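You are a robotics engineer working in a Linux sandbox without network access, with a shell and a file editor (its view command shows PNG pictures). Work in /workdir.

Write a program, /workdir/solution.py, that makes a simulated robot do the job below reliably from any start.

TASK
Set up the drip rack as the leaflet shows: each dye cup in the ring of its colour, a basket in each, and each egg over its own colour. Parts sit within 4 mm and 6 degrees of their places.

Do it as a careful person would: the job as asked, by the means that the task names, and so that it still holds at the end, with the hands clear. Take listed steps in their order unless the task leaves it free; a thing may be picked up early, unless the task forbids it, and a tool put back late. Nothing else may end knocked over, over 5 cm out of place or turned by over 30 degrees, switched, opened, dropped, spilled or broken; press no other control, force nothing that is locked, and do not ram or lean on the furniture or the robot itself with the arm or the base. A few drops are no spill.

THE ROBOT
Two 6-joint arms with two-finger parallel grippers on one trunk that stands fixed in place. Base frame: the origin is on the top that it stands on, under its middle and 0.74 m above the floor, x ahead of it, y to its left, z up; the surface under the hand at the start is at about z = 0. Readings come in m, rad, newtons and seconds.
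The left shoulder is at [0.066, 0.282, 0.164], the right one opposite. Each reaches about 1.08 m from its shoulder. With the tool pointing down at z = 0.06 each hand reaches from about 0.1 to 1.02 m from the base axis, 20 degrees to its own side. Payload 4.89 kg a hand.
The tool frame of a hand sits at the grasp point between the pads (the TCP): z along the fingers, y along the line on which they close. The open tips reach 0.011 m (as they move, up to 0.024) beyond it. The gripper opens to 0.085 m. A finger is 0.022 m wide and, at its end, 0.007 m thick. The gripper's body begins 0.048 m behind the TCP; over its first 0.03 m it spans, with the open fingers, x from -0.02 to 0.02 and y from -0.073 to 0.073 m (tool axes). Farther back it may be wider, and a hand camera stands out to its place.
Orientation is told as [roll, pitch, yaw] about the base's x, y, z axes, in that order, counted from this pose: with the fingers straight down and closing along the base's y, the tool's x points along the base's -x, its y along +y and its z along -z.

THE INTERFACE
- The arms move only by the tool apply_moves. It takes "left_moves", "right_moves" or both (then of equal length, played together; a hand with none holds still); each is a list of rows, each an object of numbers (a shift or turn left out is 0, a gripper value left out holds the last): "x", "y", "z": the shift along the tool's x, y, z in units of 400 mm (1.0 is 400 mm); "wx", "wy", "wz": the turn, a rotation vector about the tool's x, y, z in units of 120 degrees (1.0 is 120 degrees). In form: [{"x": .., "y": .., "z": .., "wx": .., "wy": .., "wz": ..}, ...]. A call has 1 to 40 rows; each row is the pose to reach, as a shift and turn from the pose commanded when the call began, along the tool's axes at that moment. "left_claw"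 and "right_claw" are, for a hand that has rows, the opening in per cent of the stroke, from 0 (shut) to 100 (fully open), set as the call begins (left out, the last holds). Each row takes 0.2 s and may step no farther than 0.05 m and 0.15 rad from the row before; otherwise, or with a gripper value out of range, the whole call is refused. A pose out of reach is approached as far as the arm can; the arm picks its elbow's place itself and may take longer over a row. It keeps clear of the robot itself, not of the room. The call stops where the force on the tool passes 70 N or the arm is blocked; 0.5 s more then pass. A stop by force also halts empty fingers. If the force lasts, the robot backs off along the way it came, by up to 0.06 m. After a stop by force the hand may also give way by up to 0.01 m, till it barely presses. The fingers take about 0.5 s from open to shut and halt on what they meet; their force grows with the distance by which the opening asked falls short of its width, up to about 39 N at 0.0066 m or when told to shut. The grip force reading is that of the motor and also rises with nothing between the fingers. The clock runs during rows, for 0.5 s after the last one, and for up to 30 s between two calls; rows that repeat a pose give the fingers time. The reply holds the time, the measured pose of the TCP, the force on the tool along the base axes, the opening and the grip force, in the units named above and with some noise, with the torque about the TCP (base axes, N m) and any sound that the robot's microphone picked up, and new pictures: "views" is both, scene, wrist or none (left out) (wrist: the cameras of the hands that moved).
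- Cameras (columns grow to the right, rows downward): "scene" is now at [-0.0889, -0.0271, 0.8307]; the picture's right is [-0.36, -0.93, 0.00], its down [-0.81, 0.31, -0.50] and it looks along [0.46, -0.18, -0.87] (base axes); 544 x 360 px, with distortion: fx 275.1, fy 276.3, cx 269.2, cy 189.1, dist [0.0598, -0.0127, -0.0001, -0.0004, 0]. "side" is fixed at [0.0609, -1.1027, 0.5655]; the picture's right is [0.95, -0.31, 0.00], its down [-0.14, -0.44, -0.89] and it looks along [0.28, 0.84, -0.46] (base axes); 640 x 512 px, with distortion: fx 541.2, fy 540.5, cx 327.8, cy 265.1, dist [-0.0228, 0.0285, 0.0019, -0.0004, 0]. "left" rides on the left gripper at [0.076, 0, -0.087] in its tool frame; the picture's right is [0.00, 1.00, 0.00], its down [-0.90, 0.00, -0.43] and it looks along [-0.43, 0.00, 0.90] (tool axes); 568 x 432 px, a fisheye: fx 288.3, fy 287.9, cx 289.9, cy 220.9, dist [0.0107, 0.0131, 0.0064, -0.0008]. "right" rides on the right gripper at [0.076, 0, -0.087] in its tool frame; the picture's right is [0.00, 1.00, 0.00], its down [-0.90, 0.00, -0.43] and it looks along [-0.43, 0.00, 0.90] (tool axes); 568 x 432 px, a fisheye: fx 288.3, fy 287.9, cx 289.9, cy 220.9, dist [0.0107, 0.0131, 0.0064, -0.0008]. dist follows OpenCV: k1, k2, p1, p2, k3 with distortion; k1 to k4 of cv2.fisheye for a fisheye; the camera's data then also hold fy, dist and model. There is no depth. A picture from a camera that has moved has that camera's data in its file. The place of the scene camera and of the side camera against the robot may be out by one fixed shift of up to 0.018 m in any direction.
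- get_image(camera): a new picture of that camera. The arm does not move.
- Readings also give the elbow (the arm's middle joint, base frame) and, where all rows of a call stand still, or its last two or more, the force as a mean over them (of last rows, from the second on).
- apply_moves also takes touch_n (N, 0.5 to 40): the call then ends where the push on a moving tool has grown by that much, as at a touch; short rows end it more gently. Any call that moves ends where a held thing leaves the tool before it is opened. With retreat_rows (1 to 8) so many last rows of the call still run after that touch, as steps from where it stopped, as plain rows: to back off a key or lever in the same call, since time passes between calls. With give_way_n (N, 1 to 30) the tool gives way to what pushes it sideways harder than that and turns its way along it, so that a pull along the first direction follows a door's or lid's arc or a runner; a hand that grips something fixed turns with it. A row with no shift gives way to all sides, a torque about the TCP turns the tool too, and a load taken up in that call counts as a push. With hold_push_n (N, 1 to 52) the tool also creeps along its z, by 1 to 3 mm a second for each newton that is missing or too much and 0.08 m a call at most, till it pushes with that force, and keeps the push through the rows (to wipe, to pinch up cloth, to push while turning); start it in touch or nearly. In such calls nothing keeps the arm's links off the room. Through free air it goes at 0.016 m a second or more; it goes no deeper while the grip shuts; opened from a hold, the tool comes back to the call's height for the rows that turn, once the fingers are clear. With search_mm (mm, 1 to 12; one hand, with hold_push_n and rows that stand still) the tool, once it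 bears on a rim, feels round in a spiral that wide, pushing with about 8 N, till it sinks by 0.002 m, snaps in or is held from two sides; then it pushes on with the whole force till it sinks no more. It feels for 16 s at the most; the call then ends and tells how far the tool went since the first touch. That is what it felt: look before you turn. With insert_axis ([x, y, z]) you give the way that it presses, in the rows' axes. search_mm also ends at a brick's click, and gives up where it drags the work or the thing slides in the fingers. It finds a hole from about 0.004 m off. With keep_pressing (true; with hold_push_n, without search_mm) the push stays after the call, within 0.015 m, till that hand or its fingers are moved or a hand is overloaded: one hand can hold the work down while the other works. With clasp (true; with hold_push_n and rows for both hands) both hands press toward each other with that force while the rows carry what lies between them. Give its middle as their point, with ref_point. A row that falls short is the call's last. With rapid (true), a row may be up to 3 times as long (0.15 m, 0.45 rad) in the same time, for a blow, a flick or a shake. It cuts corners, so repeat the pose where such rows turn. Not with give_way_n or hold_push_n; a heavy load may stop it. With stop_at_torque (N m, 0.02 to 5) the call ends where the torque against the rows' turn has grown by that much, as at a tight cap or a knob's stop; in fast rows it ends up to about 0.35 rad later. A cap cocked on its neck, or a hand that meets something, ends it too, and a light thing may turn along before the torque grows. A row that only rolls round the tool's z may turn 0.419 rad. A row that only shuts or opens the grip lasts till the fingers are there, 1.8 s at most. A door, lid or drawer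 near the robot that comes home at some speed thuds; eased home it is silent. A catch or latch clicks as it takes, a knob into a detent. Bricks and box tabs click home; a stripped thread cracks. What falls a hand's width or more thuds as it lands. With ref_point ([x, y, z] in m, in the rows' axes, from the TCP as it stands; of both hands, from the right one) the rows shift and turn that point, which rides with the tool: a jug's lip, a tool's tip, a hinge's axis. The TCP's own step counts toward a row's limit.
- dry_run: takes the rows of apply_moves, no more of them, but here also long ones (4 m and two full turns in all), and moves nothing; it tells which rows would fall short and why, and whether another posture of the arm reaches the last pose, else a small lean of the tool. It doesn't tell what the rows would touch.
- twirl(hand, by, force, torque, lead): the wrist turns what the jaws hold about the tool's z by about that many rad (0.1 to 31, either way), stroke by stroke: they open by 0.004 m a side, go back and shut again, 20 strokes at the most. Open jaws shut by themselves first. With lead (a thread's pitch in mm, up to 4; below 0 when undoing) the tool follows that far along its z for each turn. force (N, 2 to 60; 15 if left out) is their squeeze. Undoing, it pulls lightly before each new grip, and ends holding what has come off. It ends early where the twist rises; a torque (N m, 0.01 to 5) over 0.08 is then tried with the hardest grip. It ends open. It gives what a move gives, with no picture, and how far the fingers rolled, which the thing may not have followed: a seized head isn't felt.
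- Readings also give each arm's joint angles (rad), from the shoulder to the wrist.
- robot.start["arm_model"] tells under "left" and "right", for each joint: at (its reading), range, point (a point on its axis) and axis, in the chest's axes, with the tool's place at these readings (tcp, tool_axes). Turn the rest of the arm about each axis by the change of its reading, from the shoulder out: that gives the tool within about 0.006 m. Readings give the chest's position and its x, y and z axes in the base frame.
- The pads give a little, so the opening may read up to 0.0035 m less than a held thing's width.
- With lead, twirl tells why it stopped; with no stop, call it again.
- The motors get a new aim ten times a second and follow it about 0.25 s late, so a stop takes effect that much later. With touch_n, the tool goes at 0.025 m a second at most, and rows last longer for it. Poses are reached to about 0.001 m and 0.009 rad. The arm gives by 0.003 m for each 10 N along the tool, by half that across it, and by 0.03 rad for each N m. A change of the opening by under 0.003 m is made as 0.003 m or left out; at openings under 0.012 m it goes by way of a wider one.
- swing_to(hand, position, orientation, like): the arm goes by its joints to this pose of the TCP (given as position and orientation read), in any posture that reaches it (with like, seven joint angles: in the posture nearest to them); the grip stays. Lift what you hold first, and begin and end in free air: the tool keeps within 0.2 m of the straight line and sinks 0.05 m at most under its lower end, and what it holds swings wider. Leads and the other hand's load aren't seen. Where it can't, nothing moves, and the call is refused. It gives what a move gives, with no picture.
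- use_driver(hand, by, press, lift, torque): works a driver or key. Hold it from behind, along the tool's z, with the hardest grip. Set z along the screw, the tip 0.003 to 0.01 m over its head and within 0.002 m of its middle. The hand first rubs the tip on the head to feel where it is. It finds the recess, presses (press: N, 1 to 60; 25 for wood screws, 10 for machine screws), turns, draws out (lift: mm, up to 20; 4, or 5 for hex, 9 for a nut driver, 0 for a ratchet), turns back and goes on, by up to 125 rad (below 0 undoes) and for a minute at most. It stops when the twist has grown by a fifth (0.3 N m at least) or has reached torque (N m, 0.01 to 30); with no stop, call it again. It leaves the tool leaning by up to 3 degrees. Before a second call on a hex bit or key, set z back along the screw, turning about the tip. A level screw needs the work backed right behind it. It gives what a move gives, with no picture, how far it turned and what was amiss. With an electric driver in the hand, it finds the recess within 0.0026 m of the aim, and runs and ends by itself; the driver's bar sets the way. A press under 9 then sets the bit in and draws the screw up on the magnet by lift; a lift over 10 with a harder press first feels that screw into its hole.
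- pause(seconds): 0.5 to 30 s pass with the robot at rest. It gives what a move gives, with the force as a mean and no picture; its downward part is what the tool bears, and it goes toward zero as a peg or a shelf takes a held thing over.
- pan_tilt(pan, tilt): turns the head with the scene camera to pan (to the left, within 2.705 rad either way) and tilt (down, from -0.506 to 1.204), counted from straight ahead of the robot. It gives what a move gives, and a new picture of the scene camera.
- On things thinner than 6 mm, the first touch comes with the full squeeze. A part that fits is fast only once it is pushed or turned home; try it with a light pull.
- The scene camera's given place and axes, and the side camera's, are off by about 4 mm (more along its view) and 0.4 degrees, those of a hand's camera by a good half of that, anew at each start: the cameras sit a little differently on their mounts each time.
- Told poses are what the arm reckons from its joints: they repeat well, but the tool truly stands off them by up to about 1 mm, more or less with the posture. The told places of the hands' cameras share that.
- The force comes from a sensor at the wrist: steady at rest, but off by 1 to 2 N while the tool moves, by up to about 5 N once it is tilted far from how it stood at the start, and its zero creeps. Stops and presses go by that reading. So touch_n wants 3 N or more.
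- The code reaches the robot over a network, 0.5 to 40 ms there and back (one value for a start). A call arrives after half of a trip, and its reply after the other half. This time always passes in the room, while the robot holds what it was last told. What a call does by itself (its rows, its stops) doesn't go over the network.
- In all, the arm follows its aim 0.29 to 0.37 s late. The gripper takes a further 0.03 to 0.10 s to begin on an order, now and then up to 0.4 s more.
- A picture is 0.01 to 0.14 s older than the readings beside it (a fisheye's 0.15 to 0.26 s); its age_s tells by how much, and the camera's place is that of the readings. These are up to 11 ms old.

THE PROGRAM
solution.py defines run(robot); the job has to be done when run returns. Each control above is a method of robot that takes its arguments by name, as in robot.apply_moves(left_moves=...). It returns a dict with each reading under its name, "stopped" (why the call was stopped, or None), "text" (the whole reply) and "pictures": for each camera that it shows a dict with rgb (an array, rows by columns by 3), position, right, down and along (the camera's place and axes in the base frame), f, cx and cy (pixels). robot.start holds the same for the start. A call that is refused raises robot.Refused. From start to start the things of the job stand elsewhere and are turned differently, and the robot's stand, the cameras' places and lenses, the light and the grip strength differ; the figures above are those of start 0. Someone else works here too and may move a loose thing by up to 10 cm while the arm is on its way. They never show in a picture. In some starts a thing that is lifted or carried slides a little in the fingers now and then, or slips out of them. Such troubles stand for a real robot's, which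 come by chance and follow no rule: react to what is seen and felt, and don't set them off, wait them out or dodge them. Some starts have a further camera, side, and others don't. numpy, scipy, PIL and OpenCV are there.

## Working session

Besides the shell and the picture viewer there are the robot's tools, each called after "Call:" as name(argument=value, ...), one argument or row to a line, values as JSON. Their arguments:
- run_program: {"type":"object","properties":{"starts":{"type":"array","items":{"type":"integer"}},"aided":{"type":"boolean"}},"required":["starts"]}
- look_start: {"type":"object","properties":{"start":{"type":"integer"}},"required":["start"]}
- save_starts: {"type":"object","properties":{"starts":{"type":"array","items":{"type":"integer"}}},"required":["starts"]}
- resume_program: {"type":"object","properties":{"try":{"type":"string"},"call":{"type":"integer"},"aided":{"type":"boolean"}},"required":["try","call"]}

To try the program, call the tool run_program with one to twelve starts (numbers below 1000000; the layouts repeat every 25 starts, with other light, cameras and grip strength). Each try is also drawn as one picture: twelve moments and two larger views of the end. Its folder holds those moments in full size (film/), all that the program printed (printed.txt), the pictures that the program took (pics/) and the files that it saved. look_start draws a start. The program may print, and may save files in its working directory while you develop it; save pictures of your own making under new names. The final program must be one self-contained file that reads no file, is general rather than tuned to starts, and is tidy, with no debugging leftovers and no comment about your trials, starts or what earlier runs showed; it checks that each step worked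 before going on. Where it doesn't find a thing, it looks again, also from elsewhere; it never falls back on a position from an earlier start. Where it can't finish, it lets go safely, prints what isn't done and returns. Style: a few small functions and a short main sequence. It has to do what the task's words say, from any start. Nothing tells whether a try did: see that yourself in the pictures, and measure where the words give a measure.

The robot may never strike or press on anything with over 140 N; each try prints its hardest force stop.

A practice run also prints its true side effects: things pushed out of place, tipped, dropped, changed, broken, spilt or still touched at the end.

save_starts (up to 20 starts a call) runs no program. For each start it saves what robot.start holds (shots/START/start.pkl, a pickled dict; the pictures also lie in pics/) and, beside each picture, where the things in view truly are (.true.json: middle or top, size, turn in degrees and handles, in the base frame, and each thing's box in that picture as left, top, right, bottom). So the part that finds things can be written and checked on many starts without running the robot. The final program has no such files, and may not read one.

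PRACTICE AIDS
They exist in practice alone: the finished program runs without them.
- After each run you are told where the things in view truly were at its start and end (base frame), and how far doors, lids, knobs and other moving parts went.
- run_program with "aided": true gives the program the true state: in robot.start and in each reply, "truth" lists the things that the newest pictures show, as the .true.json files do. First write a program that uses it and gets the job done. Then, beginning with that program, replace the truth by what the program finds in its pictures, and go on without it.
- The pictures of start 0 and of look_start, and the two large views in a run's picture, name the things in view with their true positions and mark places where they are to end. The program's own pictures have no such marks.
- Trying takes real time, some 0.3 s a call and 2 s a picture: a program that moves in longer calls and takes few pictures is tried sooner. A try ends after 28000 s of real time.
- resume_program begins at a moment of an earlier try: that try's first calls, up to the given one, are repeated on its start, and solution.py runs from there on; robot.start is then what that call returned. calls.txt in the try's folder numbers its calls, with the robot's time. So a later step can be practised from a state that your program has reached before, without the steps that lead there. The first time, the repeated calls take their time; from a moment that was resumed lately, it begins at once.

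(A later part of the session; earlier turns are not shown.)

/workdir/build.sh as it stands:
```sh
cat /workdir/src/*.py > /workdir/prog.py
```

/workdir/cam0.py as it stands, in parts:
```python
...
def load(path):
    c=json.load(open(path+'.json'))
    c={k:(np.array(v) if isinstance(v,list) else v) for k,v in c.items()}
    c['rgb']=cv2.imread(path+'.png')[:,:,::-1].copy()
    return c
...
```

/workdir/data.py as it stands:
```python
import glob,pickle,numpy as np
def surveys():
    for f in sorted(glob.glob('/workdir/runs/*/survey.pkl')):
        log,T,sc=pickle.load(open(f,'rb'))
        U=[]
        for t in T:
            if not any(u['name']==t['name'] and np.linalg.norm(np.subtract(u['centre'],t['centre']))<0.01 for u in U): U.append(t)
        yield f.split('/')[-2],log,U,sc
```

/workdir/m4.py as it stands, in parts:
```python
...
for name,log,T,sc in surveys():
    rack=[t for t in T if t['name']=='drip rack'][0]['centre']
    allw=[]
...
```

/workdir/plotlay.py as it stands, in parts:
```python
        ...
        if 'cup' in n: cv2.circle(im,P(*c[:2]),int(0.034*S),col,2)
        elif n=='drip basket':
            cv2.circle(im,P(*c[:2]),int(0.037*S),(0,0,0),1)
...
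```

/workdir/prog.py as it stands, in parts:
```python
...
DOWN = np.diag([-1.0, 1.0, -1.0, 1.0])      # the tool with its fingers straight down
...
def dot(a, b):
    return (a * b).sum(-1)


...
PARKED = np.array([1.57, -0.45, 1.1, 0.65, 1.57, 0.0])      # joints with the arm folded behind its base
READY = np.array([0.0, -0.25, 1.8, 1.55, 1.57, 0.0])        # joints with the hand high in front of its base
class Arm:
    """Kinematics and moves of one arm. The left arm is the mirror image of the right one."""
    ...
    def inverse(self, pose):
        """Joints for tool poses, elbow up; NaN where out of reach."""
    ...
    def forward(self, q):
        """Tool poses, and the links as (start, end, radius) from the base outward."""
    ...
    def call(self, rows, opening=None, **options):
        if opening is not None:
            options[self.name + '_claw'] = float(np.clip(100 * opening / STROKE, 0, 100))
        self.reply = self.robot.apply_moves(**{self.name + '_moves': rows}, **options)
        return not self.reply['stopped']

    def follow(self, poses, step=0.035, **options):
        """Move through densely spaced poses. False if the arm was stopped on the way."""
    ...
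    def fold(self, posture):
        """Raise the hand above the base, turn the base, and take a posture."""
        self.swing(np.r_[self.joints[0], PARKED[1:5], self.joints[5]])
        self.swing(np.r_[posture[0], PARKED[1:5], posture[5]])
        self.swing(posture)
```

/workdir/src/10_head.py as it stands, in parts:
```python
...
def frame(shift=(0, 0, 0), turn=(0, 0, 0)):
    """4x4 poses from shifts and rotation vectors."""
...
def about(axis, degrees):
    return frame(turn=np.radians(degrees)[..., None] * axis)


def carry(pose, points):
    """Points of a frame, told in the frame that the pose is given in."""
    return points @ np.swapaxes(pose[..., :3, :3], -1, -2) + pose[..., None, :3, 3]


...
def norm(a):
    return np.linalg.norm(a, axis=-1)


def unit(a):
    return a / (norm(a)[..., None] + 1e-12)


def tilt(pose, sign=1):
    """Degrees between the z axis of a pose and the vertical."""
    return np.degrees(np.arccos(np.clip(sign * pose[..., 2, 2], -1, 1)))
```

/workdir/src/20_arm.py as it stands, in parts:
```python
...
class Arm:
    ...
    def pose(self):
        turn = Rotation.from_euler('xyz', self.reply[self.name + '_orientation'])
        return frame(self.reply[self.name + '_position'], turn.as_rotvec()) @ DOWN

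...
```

View /workdir/tmp/b.png

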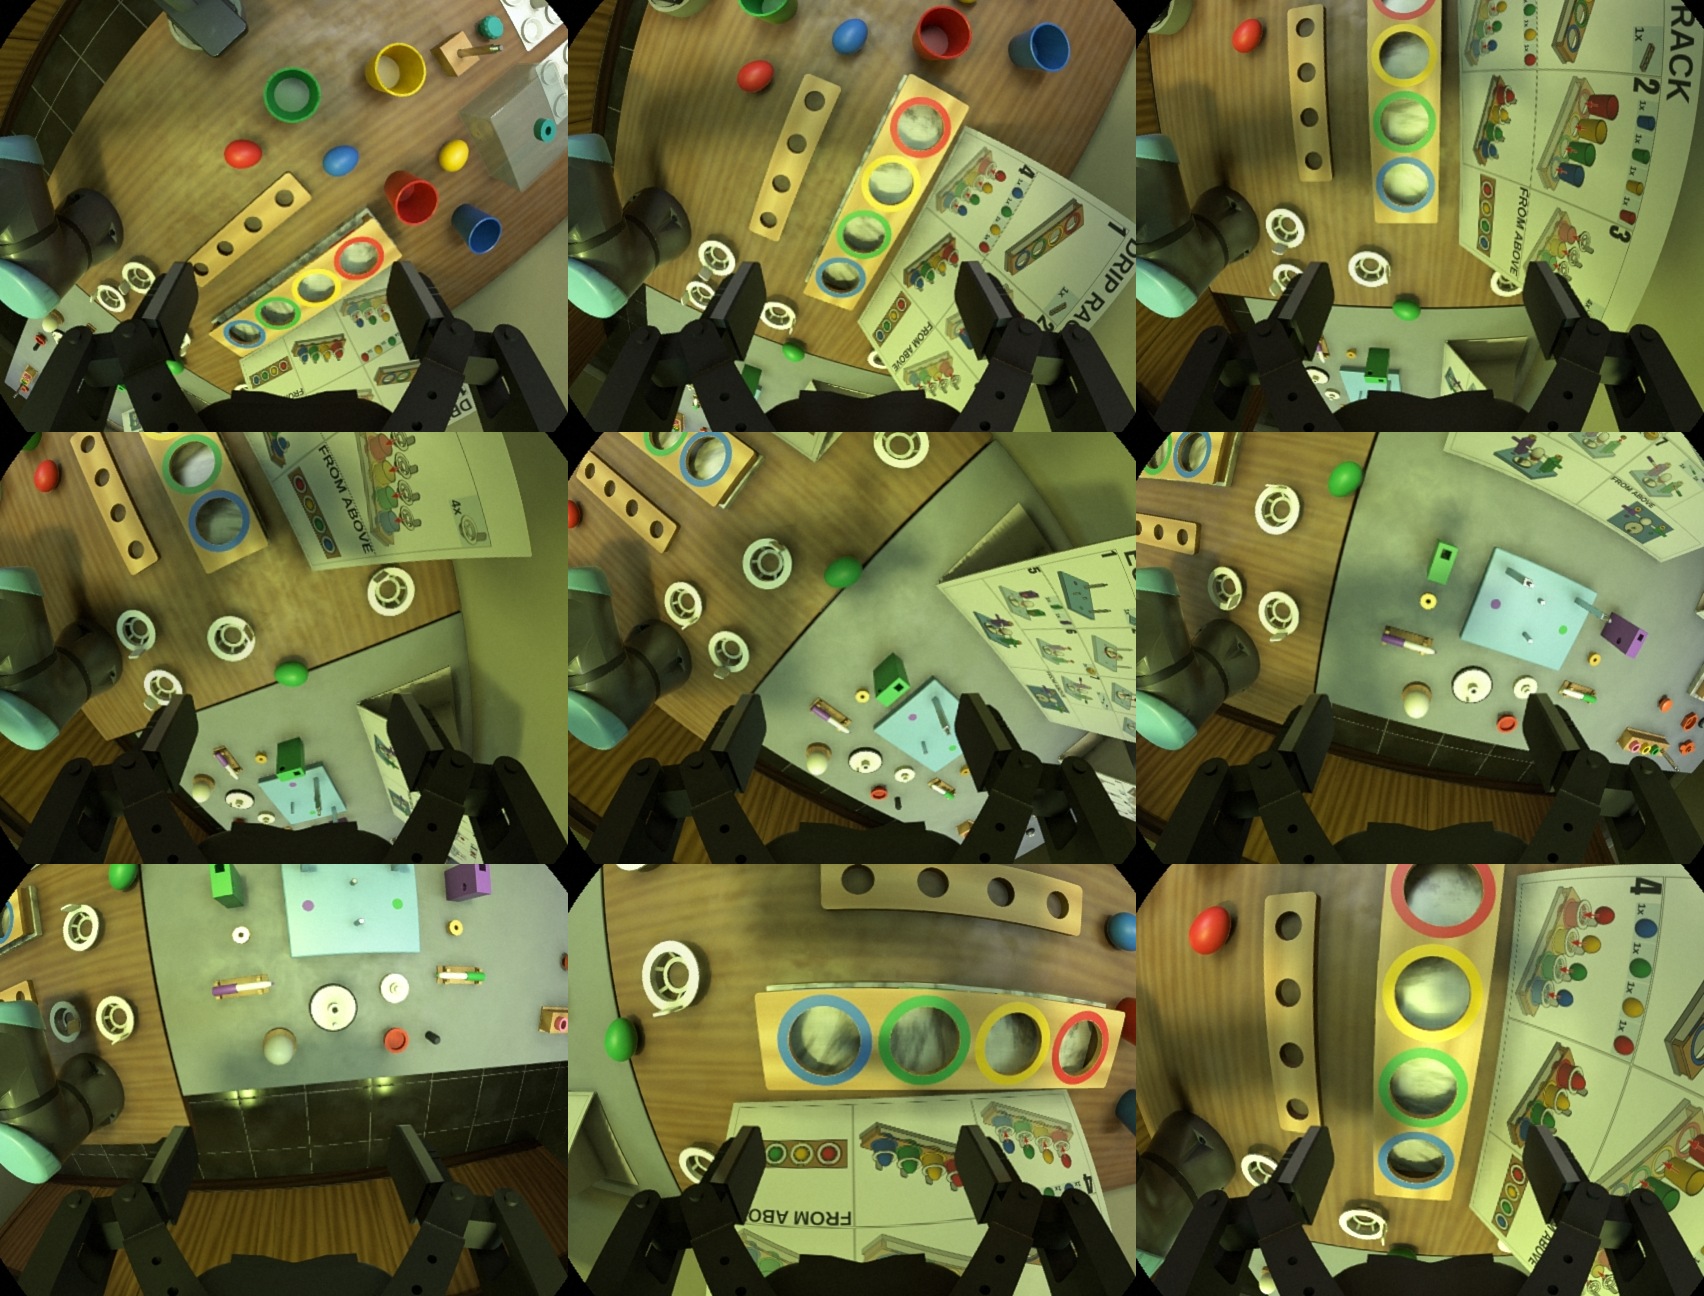

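```bash
cd /workdir
ls runs/003_start0/pics runs/005_start0/pics | tr '\n' ' '; cat runs/005_start0/calls.txt | cut -c1-150 | head -50; python - <<'E'
import pickle
d=pickle.load(open('/workdir/runs/006_start0/tilt.pkl','rb'))
print(type(d),len(d)); print([type(x) for x in d[0]]); 
for x in d[0]:
    print(str(x)[:300] if not isinstance(x,list) else [ (type(y), list(y.keys()) if isinstance(y,dict) else '') for y in x])
E
```

```text
runs/003_start0/pics: 000_left.json 000_left.png 000_right.json 000_right.png 000_scene.json 000_scene.png 000_side.json 000_side.png 002_right.json 002_right.png 003_right.json 003_right.png 004_right.json 004_right.png 006_right.json 006_right.png 007_right.json 007_right.png 008_right.json 008_right.png 010_right.json 010_right.png 011_right.json 011_right.png 012_right.json 012_right.png 014_right.json 014_right.png 015_right.json 015_right.png 016_right.json 016_right.png 018_right.json 018_right.png 019_right.json 019_right.png  runs/005_start0/pics: 000_left.json 000_left.png 000_right.json 000_right.png 000_scene.json 000_scene.png 000_side.json 000_side.png 002_right.json 002_right.png 004_right.json 004_right.png 005_right.json 005_right.png 006_right.json 006_right.png 007_right.json 007_right.png 010_right.json 010_right.png 013_right.json 013_right.png 015_right.json 015_right.png 018_right.json 018_right.png 019_right.json 019_right.png 020_right.json 020_right.png 021_right.json 021_right.png 024_right.json 024_right.png 027_right.json 027_right.png 029_right.json 029_right.png 032_right.json 032_right.png 033_right.json 033_right.png 035_right.json 035_right.png 036_right.json 036_right.png 040_right.json 040_right.png 043_right.json 043_right.png 045_right.json 045_right.png 048_right.json 048_right.png 049_right.json 049_right.png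 053_side.json 053_side.png 1 3.5 s apply_moves
2 6.4 s apply_moves
3 7.7 s apply_moves
4 9.0 s apply_moves
5 10.7 s apply_moves
6 12.9 s apply_moves
7 14.6 s apply_moves
8 15.7 s apply_moves
9 18.7 s apply_moves
10 19.9 s apply_moves
11 21.5 s apply_moves
12 22.9 s apply_moves
13 26.0 s apply_moves
14 27.5 s apply_moves
15 28.8 s apply_moves
16 30.3 s apply_moves
17 32.0 s apply_moves
18 35.1 s apply_moves
19 36.2 s apply_moves
20 37.9 s apply_moves
21 40.9 s apply_moves
22 42.3 s apply_moves
23 43.6 s apply_moves
24 45.9 s apply_moves
25 47.5 s apply_moves
26 49.0 s apply_moves
27 50.5 s apply_moves
28 52.4 s apply_moves
29 55.7 s apply_moves
30 58.2 s apply_moves
31 59.3 s apply_moves
32 61.1 s apply_moves
33 63.7 s apply_moves
34 64.8 s apply_moves
35 66.3 s apply_moves
36 67.8 s apply_moves
37 69.3 s apply_moves
38 71.8 s apply_moves
39 92.3 s pause
40 92.3 s get_image
<class 'list'> 16
[<class 'list'>, <class 'tuple'>]
[(<class 'dict'>, ['position', 'right', 'down', 'along', 'f', 'cx', 'cy', 'fy', 'dist', 'model', 'age_s', 'rgb']), (<class 'dict'>, ['position', 'right', 'down', 'along', 'f', 'cx', 'cy', 'fy', 'dist', 'model', 'age_s', 'rgb']), (<class 'dict'>, ['position', 'right', 'down', 'along', 'f', 'cx', 'cy', 'fy', 'dist', 'model', 'age_s', 'rgb'])]
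([0.418, -0.073, 0.1], -150.0, 2)
```

```bash
cd /workdir; cat > m6.py <<'E'
from cam0 import *
ims=[cv2.imread(f'runs/005_start0/pics/{n:03d}_right.png') for n in (4,7,10,18,19,21,24,27,33,36,40,45)]
cv2.imwrite('tmp/a.png',np.vstack([np.hstack(ims[i:i+3]) for i in (0,3,6,9)]))
E
python m6.py
```

```text
(no output)
```

View /workdir/tmp/a.png

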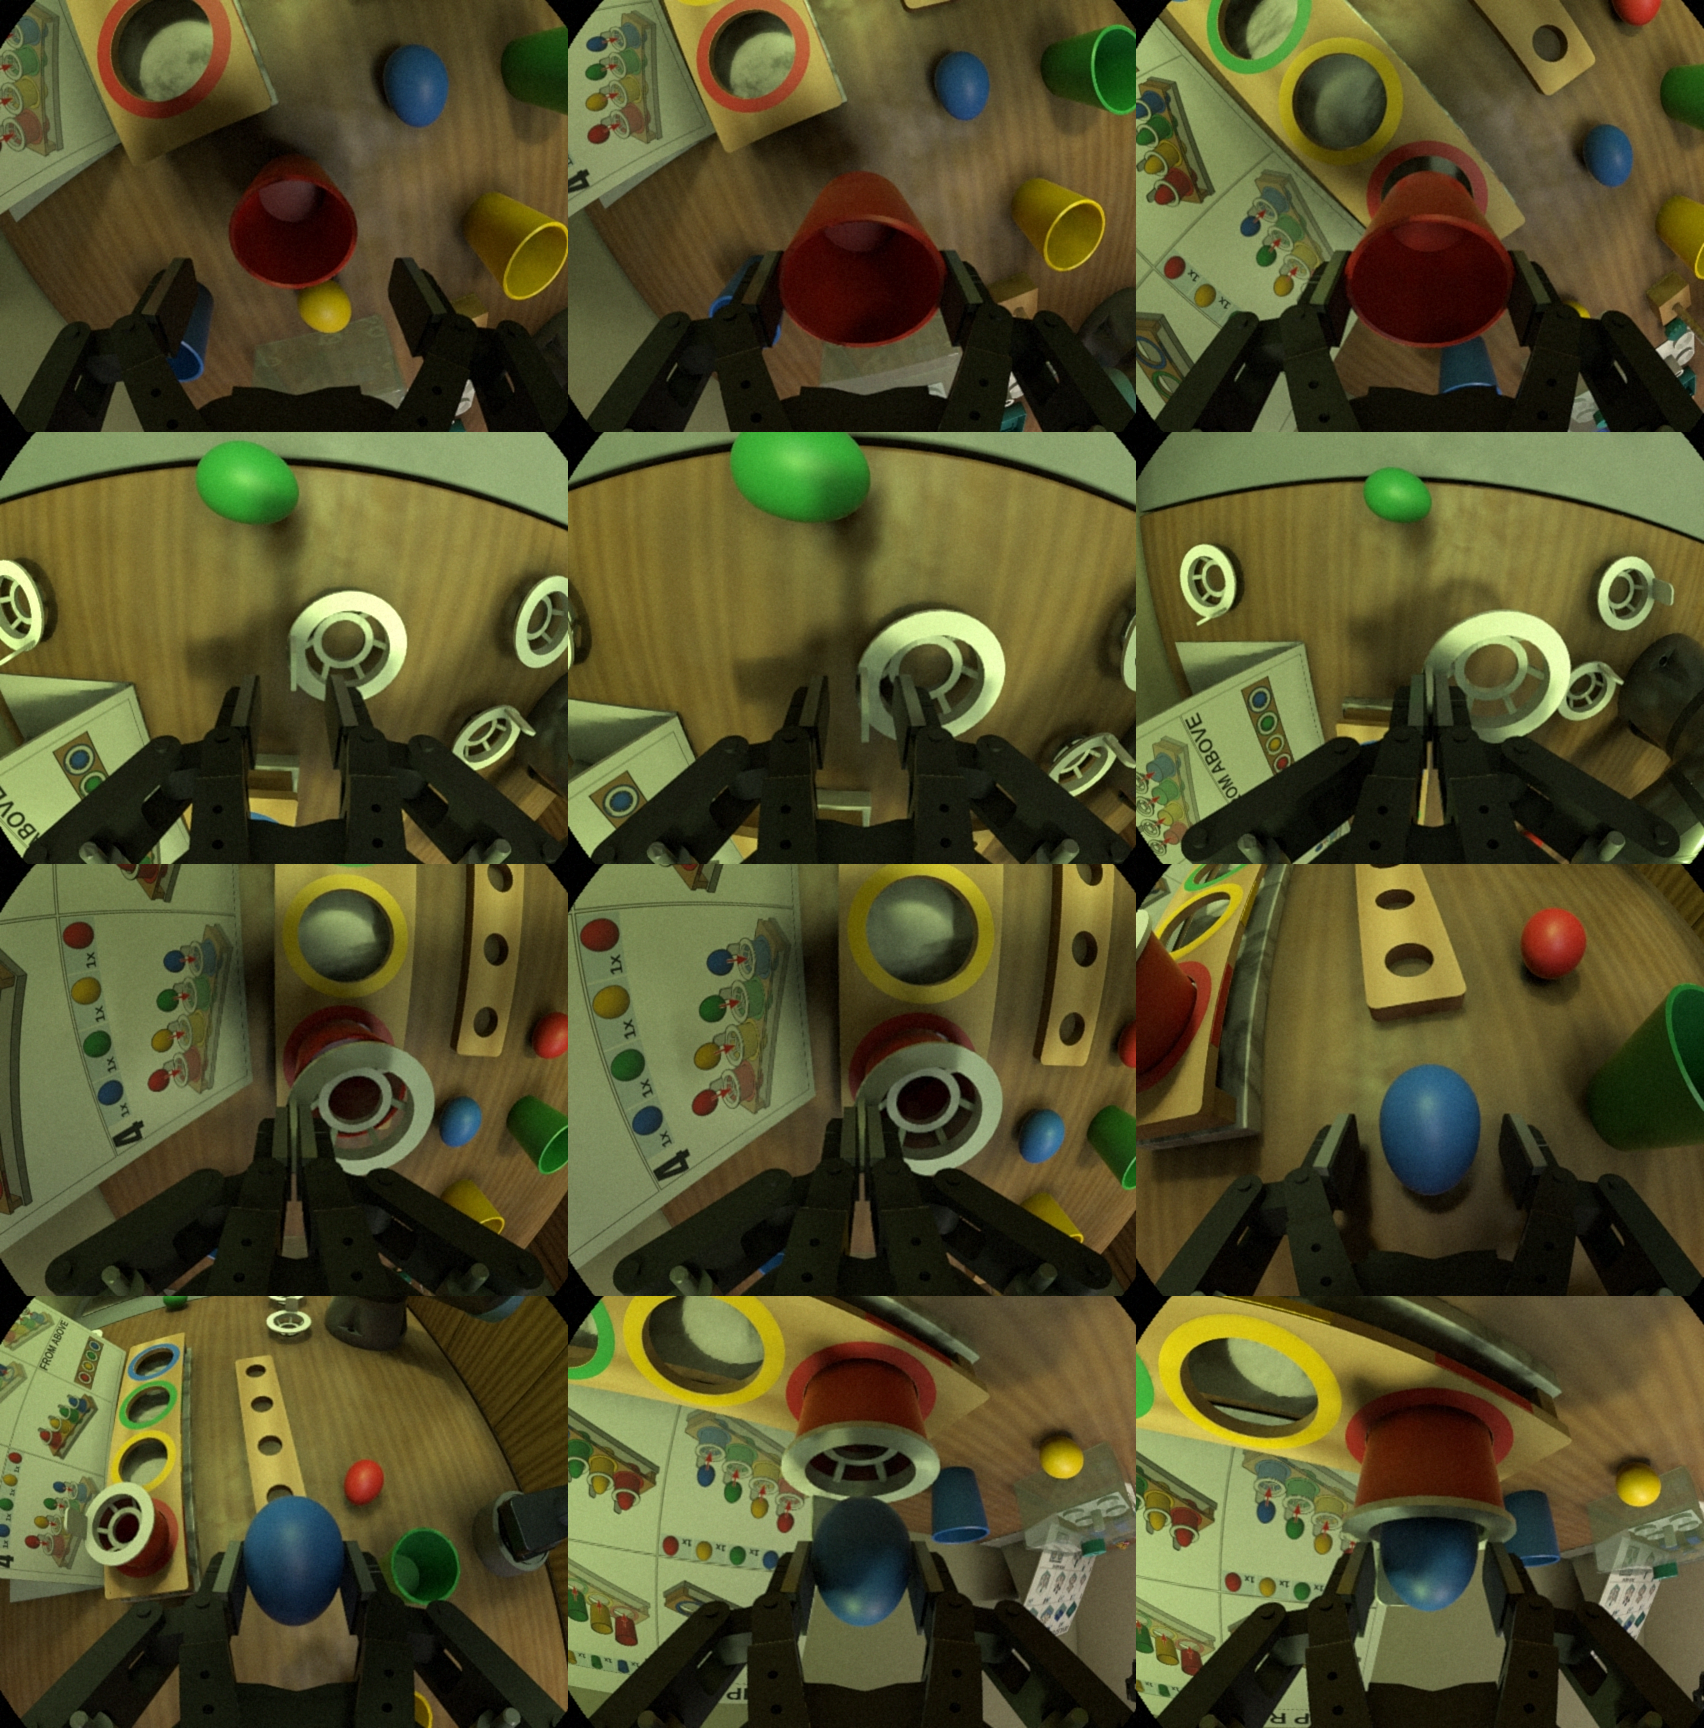

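```bash
cd /workdir; cat > m6.py <<'E'
from cam0 import *
def crop(n,cx,cy,h,run='005_start0',g=1.5):
    im=cv2.imread(f'runs/{run}/pics/{n:03d}_right.png')[cy-h:cy+h,cx-h:cx+h]
    return cv2.resize(np.clip(im*g,0,255).astype(np.uint8),(520,520),interpolation=cv2.INTER_CUBIC)
cv2.imwrite('tmp/a.png',np.hstack([crop(18,348,215,70,g=1.1),crop(24,360,240,90,g=1.9),crop(40,295,170,90,g=1.6)]))
E
python m6.py
```

```text
(no output)
```

View /workdir/tmp/a.png

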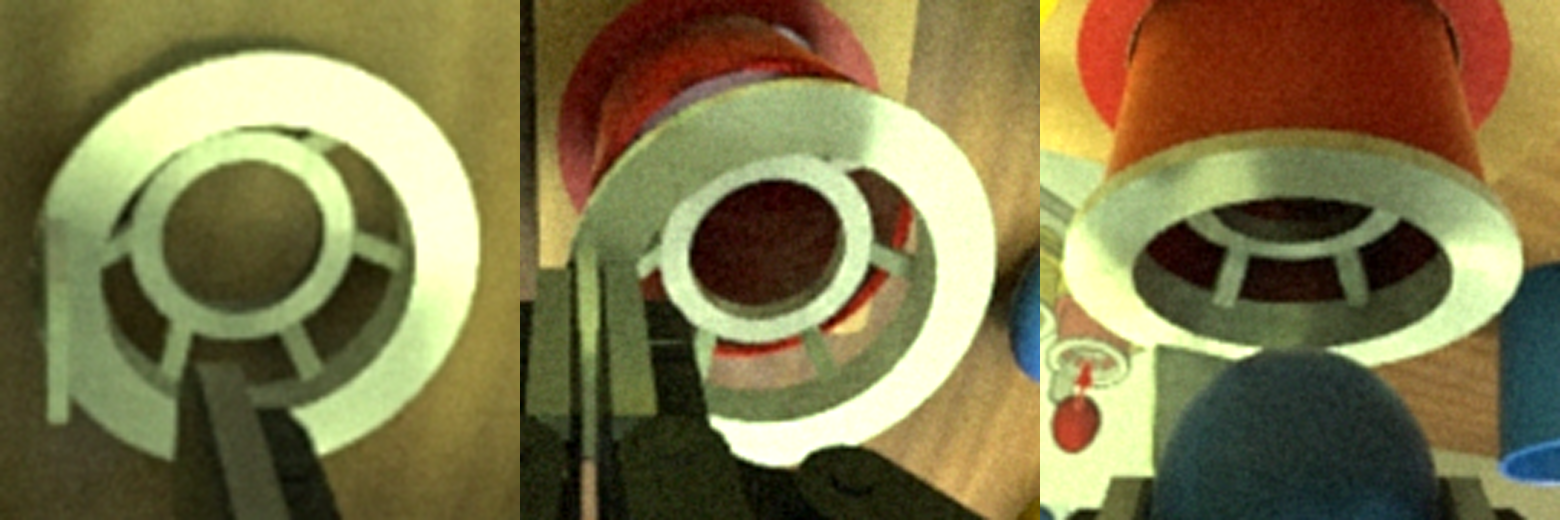

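```bash
cd /workdir; cat > src/15_shapes.py <<'E'
# ---------------------------------------------------------------- the things of the job

COLOURS = ('red', 'yellow', 'green', 'blue')
RING_PITCH, RING_HEIGHT = 0.088, 0.05
TAB_RADIUS, TAB_TOP = 0.0348, 0.0295      # in the basket's frame: on its flange, x toward the tab


def grid(*axes):
    return np.stack(np.meshgrid(*axes, indexing='ij'), -1).reshape(-1, len(axes))


def box(low, high, step=0.004):
    return grid(*(np.linspace(a, b, int((b - a) / step) + 2) for a, b in zip(low, high)))


def lathe(radii, heights, count=60):
    """Points of a shape that is round about its z axis."""
    radii, heights = (np.reshape(a, (-1, 1, 1)) for a in np.broadcast_arrays(radii, heights))
    angles = np.linspace(0, 2 * np.pi, count, endpoint=False)[:, None]
    return (radii * (np.cos(angles) * X + np.sin(angles) * Y) + heights * Z).reshape(-1, 3)


def spun(pose, count):
    return about(Z, np.arange(count) * 360 / count) @ pose


@dataclass(eq=False)
class Kind:
    name: str
    outlines: list      # convex pieces: (points, 1 if the thing lies inside their outline, -1 if outside)
    skin: np.ndarray    # points all over it
    mark: tuple         # seen from above: height, inner and outer radius, radius at which it is surely past
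    rests: np.ndarray   # the poses in which it stays put
    seat: float = 0.0   # height of its frame in the finished rack


@dataclass(eq=False)
class Part:
    kind: Kind
    colour: str
    pose: np.ndarray
    match: float = 0.0      # how well the pictures bear it out, 0 to 1

    @property
    def place(self):
        return self.pose[:3, 3]


def kinds():
    along = np.cos(np.linspace(0, np.pi, 31))
    egg = lathe(0.0215 * np.sqrt(1 - along ** 2) * (1 - 0.08 * along), 0.0277 * along)
    cup = lathe([0.028, 0.034, 0.034], [-0.0375, 0.035, 0.0375])
    tab = box((TAB_RADIUS - 0.0015, -0.01, 0), (TAB_RADIUS + 0.0015, 0.01, TAB_TOP))
    flange, foot = lathe(0.0375, [-0.0025, 0]), lathe(0.0145, -0.018)
    ring = lathe(0.0413, 0)
    lying = frame(0.0215 * Z) @ about(Y, 90)
    return (Kind('ring', [(ring, 1), (lathe(0.0315, 0), -1)], ring, (RING_HEIGHT, 0.0315, 0.0413, 0.046),
                 frame([RING_HEIGHT * Z])),
            Kind('cup', [(cup, 1)], lathe(np.linspace(0.028, 0.034, 16), np.linspace(-0.0375, 0.0375, 16)),
                 (0.045, 0, 0.03, 0.05), frame([0.0375 * Z]), 0.0555),
            Kind('basket', [(flange, 1), (lathe(0.026, 0), -1), (foot, -1), (tab, 1)],
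                 np.r_[flange, tab, lathe([0.026, 0.03, 0.034, 0.029, 0.018], [0, 0, 0, -0.01, -0.0215])],
                 (0.0215, 0.026, 0.0375, 0.042), frame([0.0215 * Z]), 0.096),
            Kind('egg', [(egg, 1)], egg, (0.025, 0, 0.018, 0.033),
                 np.r_[spun(lying, 6), frame(0.035 * Z) @ about(Y, np.array([0, 180]))], 0.1005))


RING, CUP, BASKET, EGG = kinds()
SPOKES = carry(spun(np.eye(4), 6), np.linspace((0.02, 0, -0.017), (0.025, 0, -0.009), 4)).reshape(-1, 3)


def fingertip(opening):
    """How far the fingers reach beyond the TCP."""
    return np.sqrt(0.0575 ** 2 - (opening / 2 - 0.0055) ** 2) - 0.033


def gripper(opening):
    """Balls (x, y, z, radius) that fill the gripper and its camera, in the tool frame."""
    finger = np.r_[grid([-0.01, 0, 0.01], [0.001, 0.006], [-0.001], [0.001]),
                   grid([-0.007, 0, 0.007], [0.0035], [-0.006, -0.013], [0.004]),
                   grid([-0.005, 0.005], [0.007], [-0.022, -0.032], [0.007]),
                   [[0, 0.012, -0.043, 0.014], [0, 0.015, -0.057, 0.017], [0, 0.012, -0.075, 0.021]]]
    side = np.r_[finger + [0, opening / 2, fingertip(opening), 0],
                 [[0, 0.012, -0.068, 0.021], [0, 0.03, -0.08, 0.024], [0, 0.02, -0.1, 0.032]]]
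    return np.r_[side, side * [1, -1, 1, 1], [[0, 0, -0.125, 0.042], [0.05, 0, -0.11, 0.02], [0.076, 0, -0.087, 0.027]]]


E
cat > src/30_vision.py <<'E'
# ---------------------------------------------------------------- seeing

FLAT = np.array([0.02, 0.02, 0.0003, 0.003, 0.003, 0.5])    # slack of a fit: shifts and turns, base axes
FREE = np.array([0.005, 0.005, 0.005, 0.1, 0.1, 0.1])
MOUNT = np.array([0.002, 0.002, 0.002, 0.005, 0.005, 0.005])
CELL = 0.003
TABLE_X, TABLE_Y = np.arange(-0.1, 0.8, CELL), np.arange(-1.3, 0.5, CELL)


def shades(rgb):
    """How much each pixel has of each colour, judged against the wood of the table."""
    red, green, blue = np.moveaxis(np.log(rgb + 4), -1, 0)
    u, v = red - green, blue - green
    wood = (abs(u - 0.2) < 0.15) & (abs(v + 0.7) < 0.4)
    u, v = u - np.median(u[wood]), v - np.median(v[wood])
    margins = {'red': np.minimum(u - 0.25, u + 0.5 * v - 0.1), 'yellow': np.minimum(-v - 0.3, 0.4 - abs(u)),
               'green': np.minimum(-u - 0.45, -v - 0.3 * u), 'blue': np.minimum(-u - 0.35, v + 0.3 * u - 0.1)}
    maps = {name: np.clip(margin / 0.2 + 0.5, 0, 1) for name, margin in margins.items()}
    return dict(maps, white=2 * np.minimum(red, blue + 0.3), u=u, v=v, light=green)


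class View:
    """A picture from the hand's camera."""

    def __init__(self, picture, tool, opening, mount):
        self.lens, self.mount, self.told = picture, mount, np.eye(4)
        self.told[:3] = np.transpose([picture[key] for key in ('right', 'down', 'along', 'position')])
        rgb = cv2.GaussianBlur(picture['rgb'].astype(np.float32), (0, 0), 0.7)
        clear = cv2.erode((cv2.blur(rgb.max(-1), (3, 3)) > 4).astype(np.float32), np.ones((7, 7)))
        balls = gripper(opening)[:-2]
        for centre, radius in zip(self.local(carry(tool, balls[:, :3])), balls[:, 3]):
            size = picture['f'] * radius / norm(centre) + 3
            cv2.circle(clear, self.pixels(centre).astype(int).tolist(), int(size), 0, -1)
        self.maps = dict(shades(rgb), rgb=rgb, clear=clear)

    def local(self, points):
        return carry(np.linalg.inv(self.told @ self.mount), points)

    def pixels(self, points):
        """Where points of the camera's frame show in the picture."""
        off = norm(points[..., :2])[..., None] + 1e-9
        angle = np.arctan2(off, points[..., 2:])
        bent = angle * np.polyval(np.r_[self.lens['dist'][::-1], 1], angle * angle)
        return points[..., :2] * bent / off * [self.lens['f'], self.lens['fy']] + [self.lens['cx'], self.lens['cy']]

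    def read(self, name, pixels):
        rows = pixels.reshape(len(pixels), -1, 2).astype(np.float32)
        return cv2.remap(self.maps[name], rows, None, cv2.INTER_LINEAR).reshape(pixels.shape[:-1] + self.maps[name].shape[2:])

    def outline(self, points, count=48):
        """Evenly spaced points on the silhouette of a convex piece, and its outward normals in the picture."""
        pixels = self.pixels(points)
        flat = points[:, :2] / points[:, 2:]
        hull = cv2.convexHull(flat.astype(np.float32), returnPoints=False)[:, 0]
        hull = np.r_[hull, hull[0]]
        along = np.r_[0, np.cumsum(norm(np.diff(pixels[hull], axis=0)))]
        marks = np.linspace(0, along[-1], count, endpoint=False)
        rim = np.stack([np.interp(marks, along, values) for values in points[hull].T], -1)
        ahead = self.pixels(np.roll(rim, -1, 0)) - self.pixels(np.roll(rim, 1, 0))
        return rim, unit(ahead[:, ::-1] * [1, -1])

    def edges(self, colour, points, normals, reach):
        """For each outline point: pixels along its normal to the edge of the colour, and how sure that is."""
        start = self.pixels(points)
        steps = np.linspace(-1, 1, 21) * (reach * self.lens['f'] / norm(points) + 1)[:, None]

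        def at(name, offsets):
            return self.read(name, start[:, None] + offsets[..., None] * normals[:, None])

        def slope(offsets):
            return norm(at('rgb', offsets + 0.8) - at('rgb', offsets - 0.8))

        change = np.clip(at(colour, steps - 2) - at(colour, steps + 2), 0, 1)
        best = np.argmax(change * np.sqrt(slope(steps)), 1)[:, None]
        near = np.take_along_axis(steps, best, 1) + np.linspace(-1.5, 1.5, 13)
        peak = slope(near)
        peak = np.maximum(peak - 0.6 * peak.max(1, keepdims=True), 0) + 1e-9
        return dot(near, peak) / peak.sum(1), np.take_along_axis(change, best, 1)[:, 0]


def traces(part, views, reach):
    """Per view and outline: the view, the points in its frame, their normals, edge offsets and certainties."""
    for view in views:
        centre = view.local(part.place[None])
        if centre[0, 2] > 0.5 * norm(centre[0]):
            for piece, side in part.kind.outlines:
                points, normals = view.outline(view.local(carry(part.pose, piece)))
                shown = view.read('clear', view.pixels(points)) > 0.9
                if shown.sum() > 12:
                    points, normals = points[shown], side * normals[shown]
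                    yield view, points, normals, *view.edges(part.colour, points, normals, reach)


def fit(part, views, slack, reaches=(0.008, 0.004, 0.002, 0.001)):
    """The part, moved so that its outlines lie on the edges in the pictures."""
    change, origin = np.zeros(6), frame(part.place)
    for reach in (*reaches, None):
        moved = Part(part.kind, part.colour, origin @ frame(change[:3], change[3:]) @ frame(-part.place) @ part.pose)
        found = list(traces(moved, views, reach or 0.001))
        if not found or reach is None:
            break
        slopes = []
        for view, points, normals, _, _ in found:
            axes, arms = (view.told @ view.mount)[:3, :3], points - view.local(moved.place[None])
            pull = np.stack([dot(view.pixels(points + 1e-5 * axis) - view.pixels(points), normals) / 1e-5 for axis in axes], -1)
            slopes.append(np.c_[pull, np.cross(arms @ axes.T, pull)])
        change += solve(np.concatenate(slopes), *(np.concatenate([f[k] for f in found]) for k in (3, 4)), slack, change, reach)
    agree = {}
    for view, _, _, offsets, sure in found:
        agree.setdefault(view, []).extend(sure / (1 + offsets ** 2))
    ranked = sorted((np.sum(values) / max(len(values), 30) for values in agree.values()), reverse=True)
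    moved.match = np.sum(ranked[:3]) / min(len(views), 3)
    return moved


def solve(slopes, offsets, sure, slack, change, reach):
    """Robust least squares step, held toward no change by the slack."""
    step = np.zeros(len(slack))
    for width in np.array([4, 2, 1, 1]) * (0.4 + 200 * reach):
        weights = sure / (1 + ((offsets - slopes @ step) / width) ** 2) ** 2
        step = np.linalg.solve(slopes.T * weights @ slopes + np.diag(slack ** -2), slopes.T * weights @ offsets - change / slack ** 2)
    return step


def spots(kind, colour, views, count):
    """The places that look most like a kind of thing in the pictures, laid flat on the table."""
    height, inner, outer, past = kind.mark
    radius = CELL * np.hypot(*np.mgrid[-20:21, -20:21])
    on, off = (radius >= inner) & (radius <= outer), (abs(radius - past - 0.004) < 0.004) | (radius < inner - 0.012)
    likeness = []
    for view in views:
        pixels = view.table(height)
        values = cv2.filter2D(view.read(colour, pixels), -1, on / on.sum() - off / off.sum())
        likeness.append(values * (cv2.erode(view.read('clear', pixels), (radius < past).astype(np.uint8)) > 0.9))
    likeness = np.sort(likeness, 0)[-2:].mean(0)
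    rows, columns = np.nonzero((likeness == cv2.dilate(likeness, np.ones((15, 15)))) & (likeness > 0.1))
    best = np.argsort(-likeness[rows, columns])[:count]
    return np.c_[TABLE_X[rows], TABLE_Y[columns], 0 * rows][best]


def turned(basket, views):
    """A basket, spun so that its spokes and tab lie on white in the pictures."""
    poses, score = basket.pose @ spun(np.eye(4), 120), 0
    for view in views:
        for marks in (SPOKES, BASKET.outlines[-1][0]):
            pixels = view.pixels(view.local(carry(poses, marks)))
            white, shown = view.read('white', pixels), view.read('clear', pixels) > 0.9
            typical = (white * shown).sum(0) / (shown.sum(0) + 1e-9)
            score = score + (np.clip(white - typical, -1, 1) * shown).mean(1)
    return Part(BASKET, 'white', poses[np.argmax(score)])


def recognise(kind, colour, spot, views):
    """The best fit of a kind of thing at rest near a spot."""
    parts = [fit(Part(kind, colour, frame(spot) @ rest), views, FLAT) for rest in kind.rests]
    if kind is BASKET:
        parts = [fit(turned(part, views), views, FLAT, (0.002, 0.001)) for part in parts]
    return max(parts, key=lambda part: part.match)


E
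python - <<'E'
import re
s=open('/workdir/src/30_vision.py').read()
s=s.replace('''    def outline(self''','''    def table(self, height):
        """Where the cells of a level plane over the table show."""
        if height not in self.planes:
            cells = grid(TABLE_X, TABLE_Y, [height]).reshape(len(TABLE_X), -1, 3)
            self.planes[height] = self.pixels(self.local(cells)).astype(np.float32)
        return self.planes[height]

    def outline(self''').replace("self.lens, self.mount, self.told = picture, mount, np.eye(4)","self.lens, self.mount, self.told, self.planes = picture, mount, np.eye(4), {}")
open('/workdir/src/30_vision.py','w').write(s)
E
sh build.sh; cat > t1.py <<'E'
from data import *;from prog import *
import time,sys
def tr(T,kind,col):
    n={'cup':col+' dye cup','egg':col+' egg','basket':'drip basket'}.get(kind.name)
    if n: return [t for t in T if t['name']==n]
    r=[t for t in T if t['name']=='drip rack'][0]
    return [dict(centre=[r['centre'][0],r['centre'][1]+.132-.088*COLOURS.index(col),.05])]
for name,log,T,sc in surveys():
    if len(sys.argv)>1 and not any(name.endswith(a) for a in sys.argv[1:]): continue
    t0=time.time();mount=np.eye(4)
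    V=[View(c,p,0.085,mount) for c,p in log[:7]]
    print(name)
    for kind in (RING,CUP,EGG,BASKET):
        out=[]
        for col in (COLOURS if kind is not BASKET else ['white']):
            S=spots(kind,col,V,8 if kind is BASKET else 3)
            for s in S:
                p=recognise(kind,col,s,V)
                tt=tr(T,kind,col)
                t=min(tt,key=lambda t:norm(p.place[:2]-t['centre'][:2])) if tt else None
                d=norm(p.place[:2]-t['centre'][:2]) if t else 9
                if d<0.02:
                    e=''
                    if kind in(EGG,BASKET):
                        ax=p.pose[:3,2 if kind is EGG else 0];yaw=[v for k,v in t.items() if 'yaw' in k or 'turn' in k][0]
                        e='/%d°'%((np.degrees(np.arctan2(ax[1],ax[0]))-yaw-(90 if kind is BASKET else 0)+180)%360-180) if abs(ax[2])<.7 else '/up%+d'%round(ax[2])
                    out.append('%s%.2f:%.1f%s'%(col[0].upper(),p.match,d*1e3,e))
                else: out.append('(%.2f)'%p.match)
        print('  ',kind.name,' '.join(out))
    print('  %.1fs'%(time.time()-t0))
E
python t1.py start100 start8 start127
```

```text
007_start8
   ring R0.86:4.5 (0.07) (0.13) Y0.70:3.6 (0.12) (0.13) G0.66:4.5 (0.13) (0.06) B0.60:4.8 (0.12) (0.08)
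   cup (0.08) R0.71:3.2 (0.22) Y0.67:6.4 (0.19) (0.15) G0.57:5.1 (0.16) (0.10) B0.59:4.8 (0.15) (0.08)
   egg R0.70:3.3/-2° R0.70:3.3/-2° (0.35) Y0.69:2.4/up-1 (0.41) (0.17) G0.79:3.8/-2° (0.34) (0.27) B0.80:3.9/0° B0.80:3.9/0° B0.79:3.9/0°
   basket W0.64:4.3/-62° W0.59:2.9/60° W0.63:4.2/-66° W0.49:7.1/-55° (0.07) (0.14) (0.06) (0.05)
  8.9s
008_start100
   ring R0.74:3.6 (0.11) (0.05) Y0.66:4.3 (0.08) (0.12) G0.82:2.0 (0.13) (0.07) B0.84:2.0 (0.11) (0.14)
   cup R0.51:3.4 (0.12) (0.07) (0.08) (0.07) (0.08) (0.25) (0.08) G0.31:3.5 B0.27:4.2 (0.10) (0.16)
   egg R0.76:3.4/-1° (0.38) (0.20) (0.12) (0.17) (0.26) G0.83:1.0/0° G0.83:1.0/0° G0.83:1.0/0° B0.52:3.8/0° (0.16) (0.22)
   basket W0.76:2.3/115° W0.72:0.6/175° W0.75:1.8/-55° W0.62:2.3/63° (0.23) (0.08) (0.10) (0.16)
  7.6s
008_start127
   ring R0.56:2.8 (0.06) (0.06) Y0.69:2.9 (0.06) (0.10) G0.68:3.3 (0.03) (0.08) B0.71:3.6 (0.11) (0.09)
   cup (0.12) (0.06) R0.30:0.7 Y0.30:0.8 (0.13) (0.20) (0.17) (0.09) G0.35:3.4 B0.33:2.4 B0.33:2.6 (0.15)
   egg R0.71:4.8/2° R0.71:4.8/0° (0.37) (0.14) Y0.27:3.1/0° Y0.27:3.1/0° G0.71:3.5/0° G0.71:3.6/0° G0.71:3.5/0° B0.65:5.0/0° B0.65:5.0/0° B0.65:5.0/0°
   basket W0.60:5.0/-56° W0.49:3.5/114° W0.60:4.3/-60° W0.50:6.3/-48° (0.14) (0.24) (0.13) (0.21)
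  7.7s
```

```bash
cd /workdir; cat > solution.py <<'E'
import sys,pickle
sys.path.insert(0,'/workdir')
from prog import *
def run(robot):
    L,R=Arm(robot,'left'),Arm(robot,'right')
    log=[];T=list(robot.start['truth'])
    L.fold(PARKED)
    if not abs(R.inverse(R.pose)-R.joints).max()<0.1: R.fold(READY)
    def snap(G):
        q=R.inverse(G)
        if np.isnan(q).any(): print('unreachable',G[:3,3]);return
        R.follow(R.forward(np.linspace(R.joints,q,200))[0],step=0.045);R.call([{},{}],views='wrist')
        log.append((R.reply['pictures']['right'],R.pose));T.extend(R.reply['truth'])
    for y in np.linspace(0.2,-0.85,7): snap(frame([0.46,y,0.33])@about(Z,-90)@DOWN)
    for y in np.linspace(-0.95,0.1,7): snap(frame([0.33,y,0.33])@about(Z,90)@DOWN)
    rack=[t for t in T if t['name']=='drip rack'][0]['centre']
    for dx,dy,yaw in((-0.03,-0.06,0),(-0.03,0.06,0),(0,0,90),(0,0,-90)):
        snap(frame([rack[0]+dx,rack[1]+dy,0.2])@about(Z,yaw)@DOWN)
    pickle.dump((log,list({(t['name'],tuple(t['centre'])):t for t in T}.values()),None),open('survey2.pkl','wb'))
E
sed -i 's/survey.pkl/survey2.pkl/' data.py
```

```text
(no output)
```

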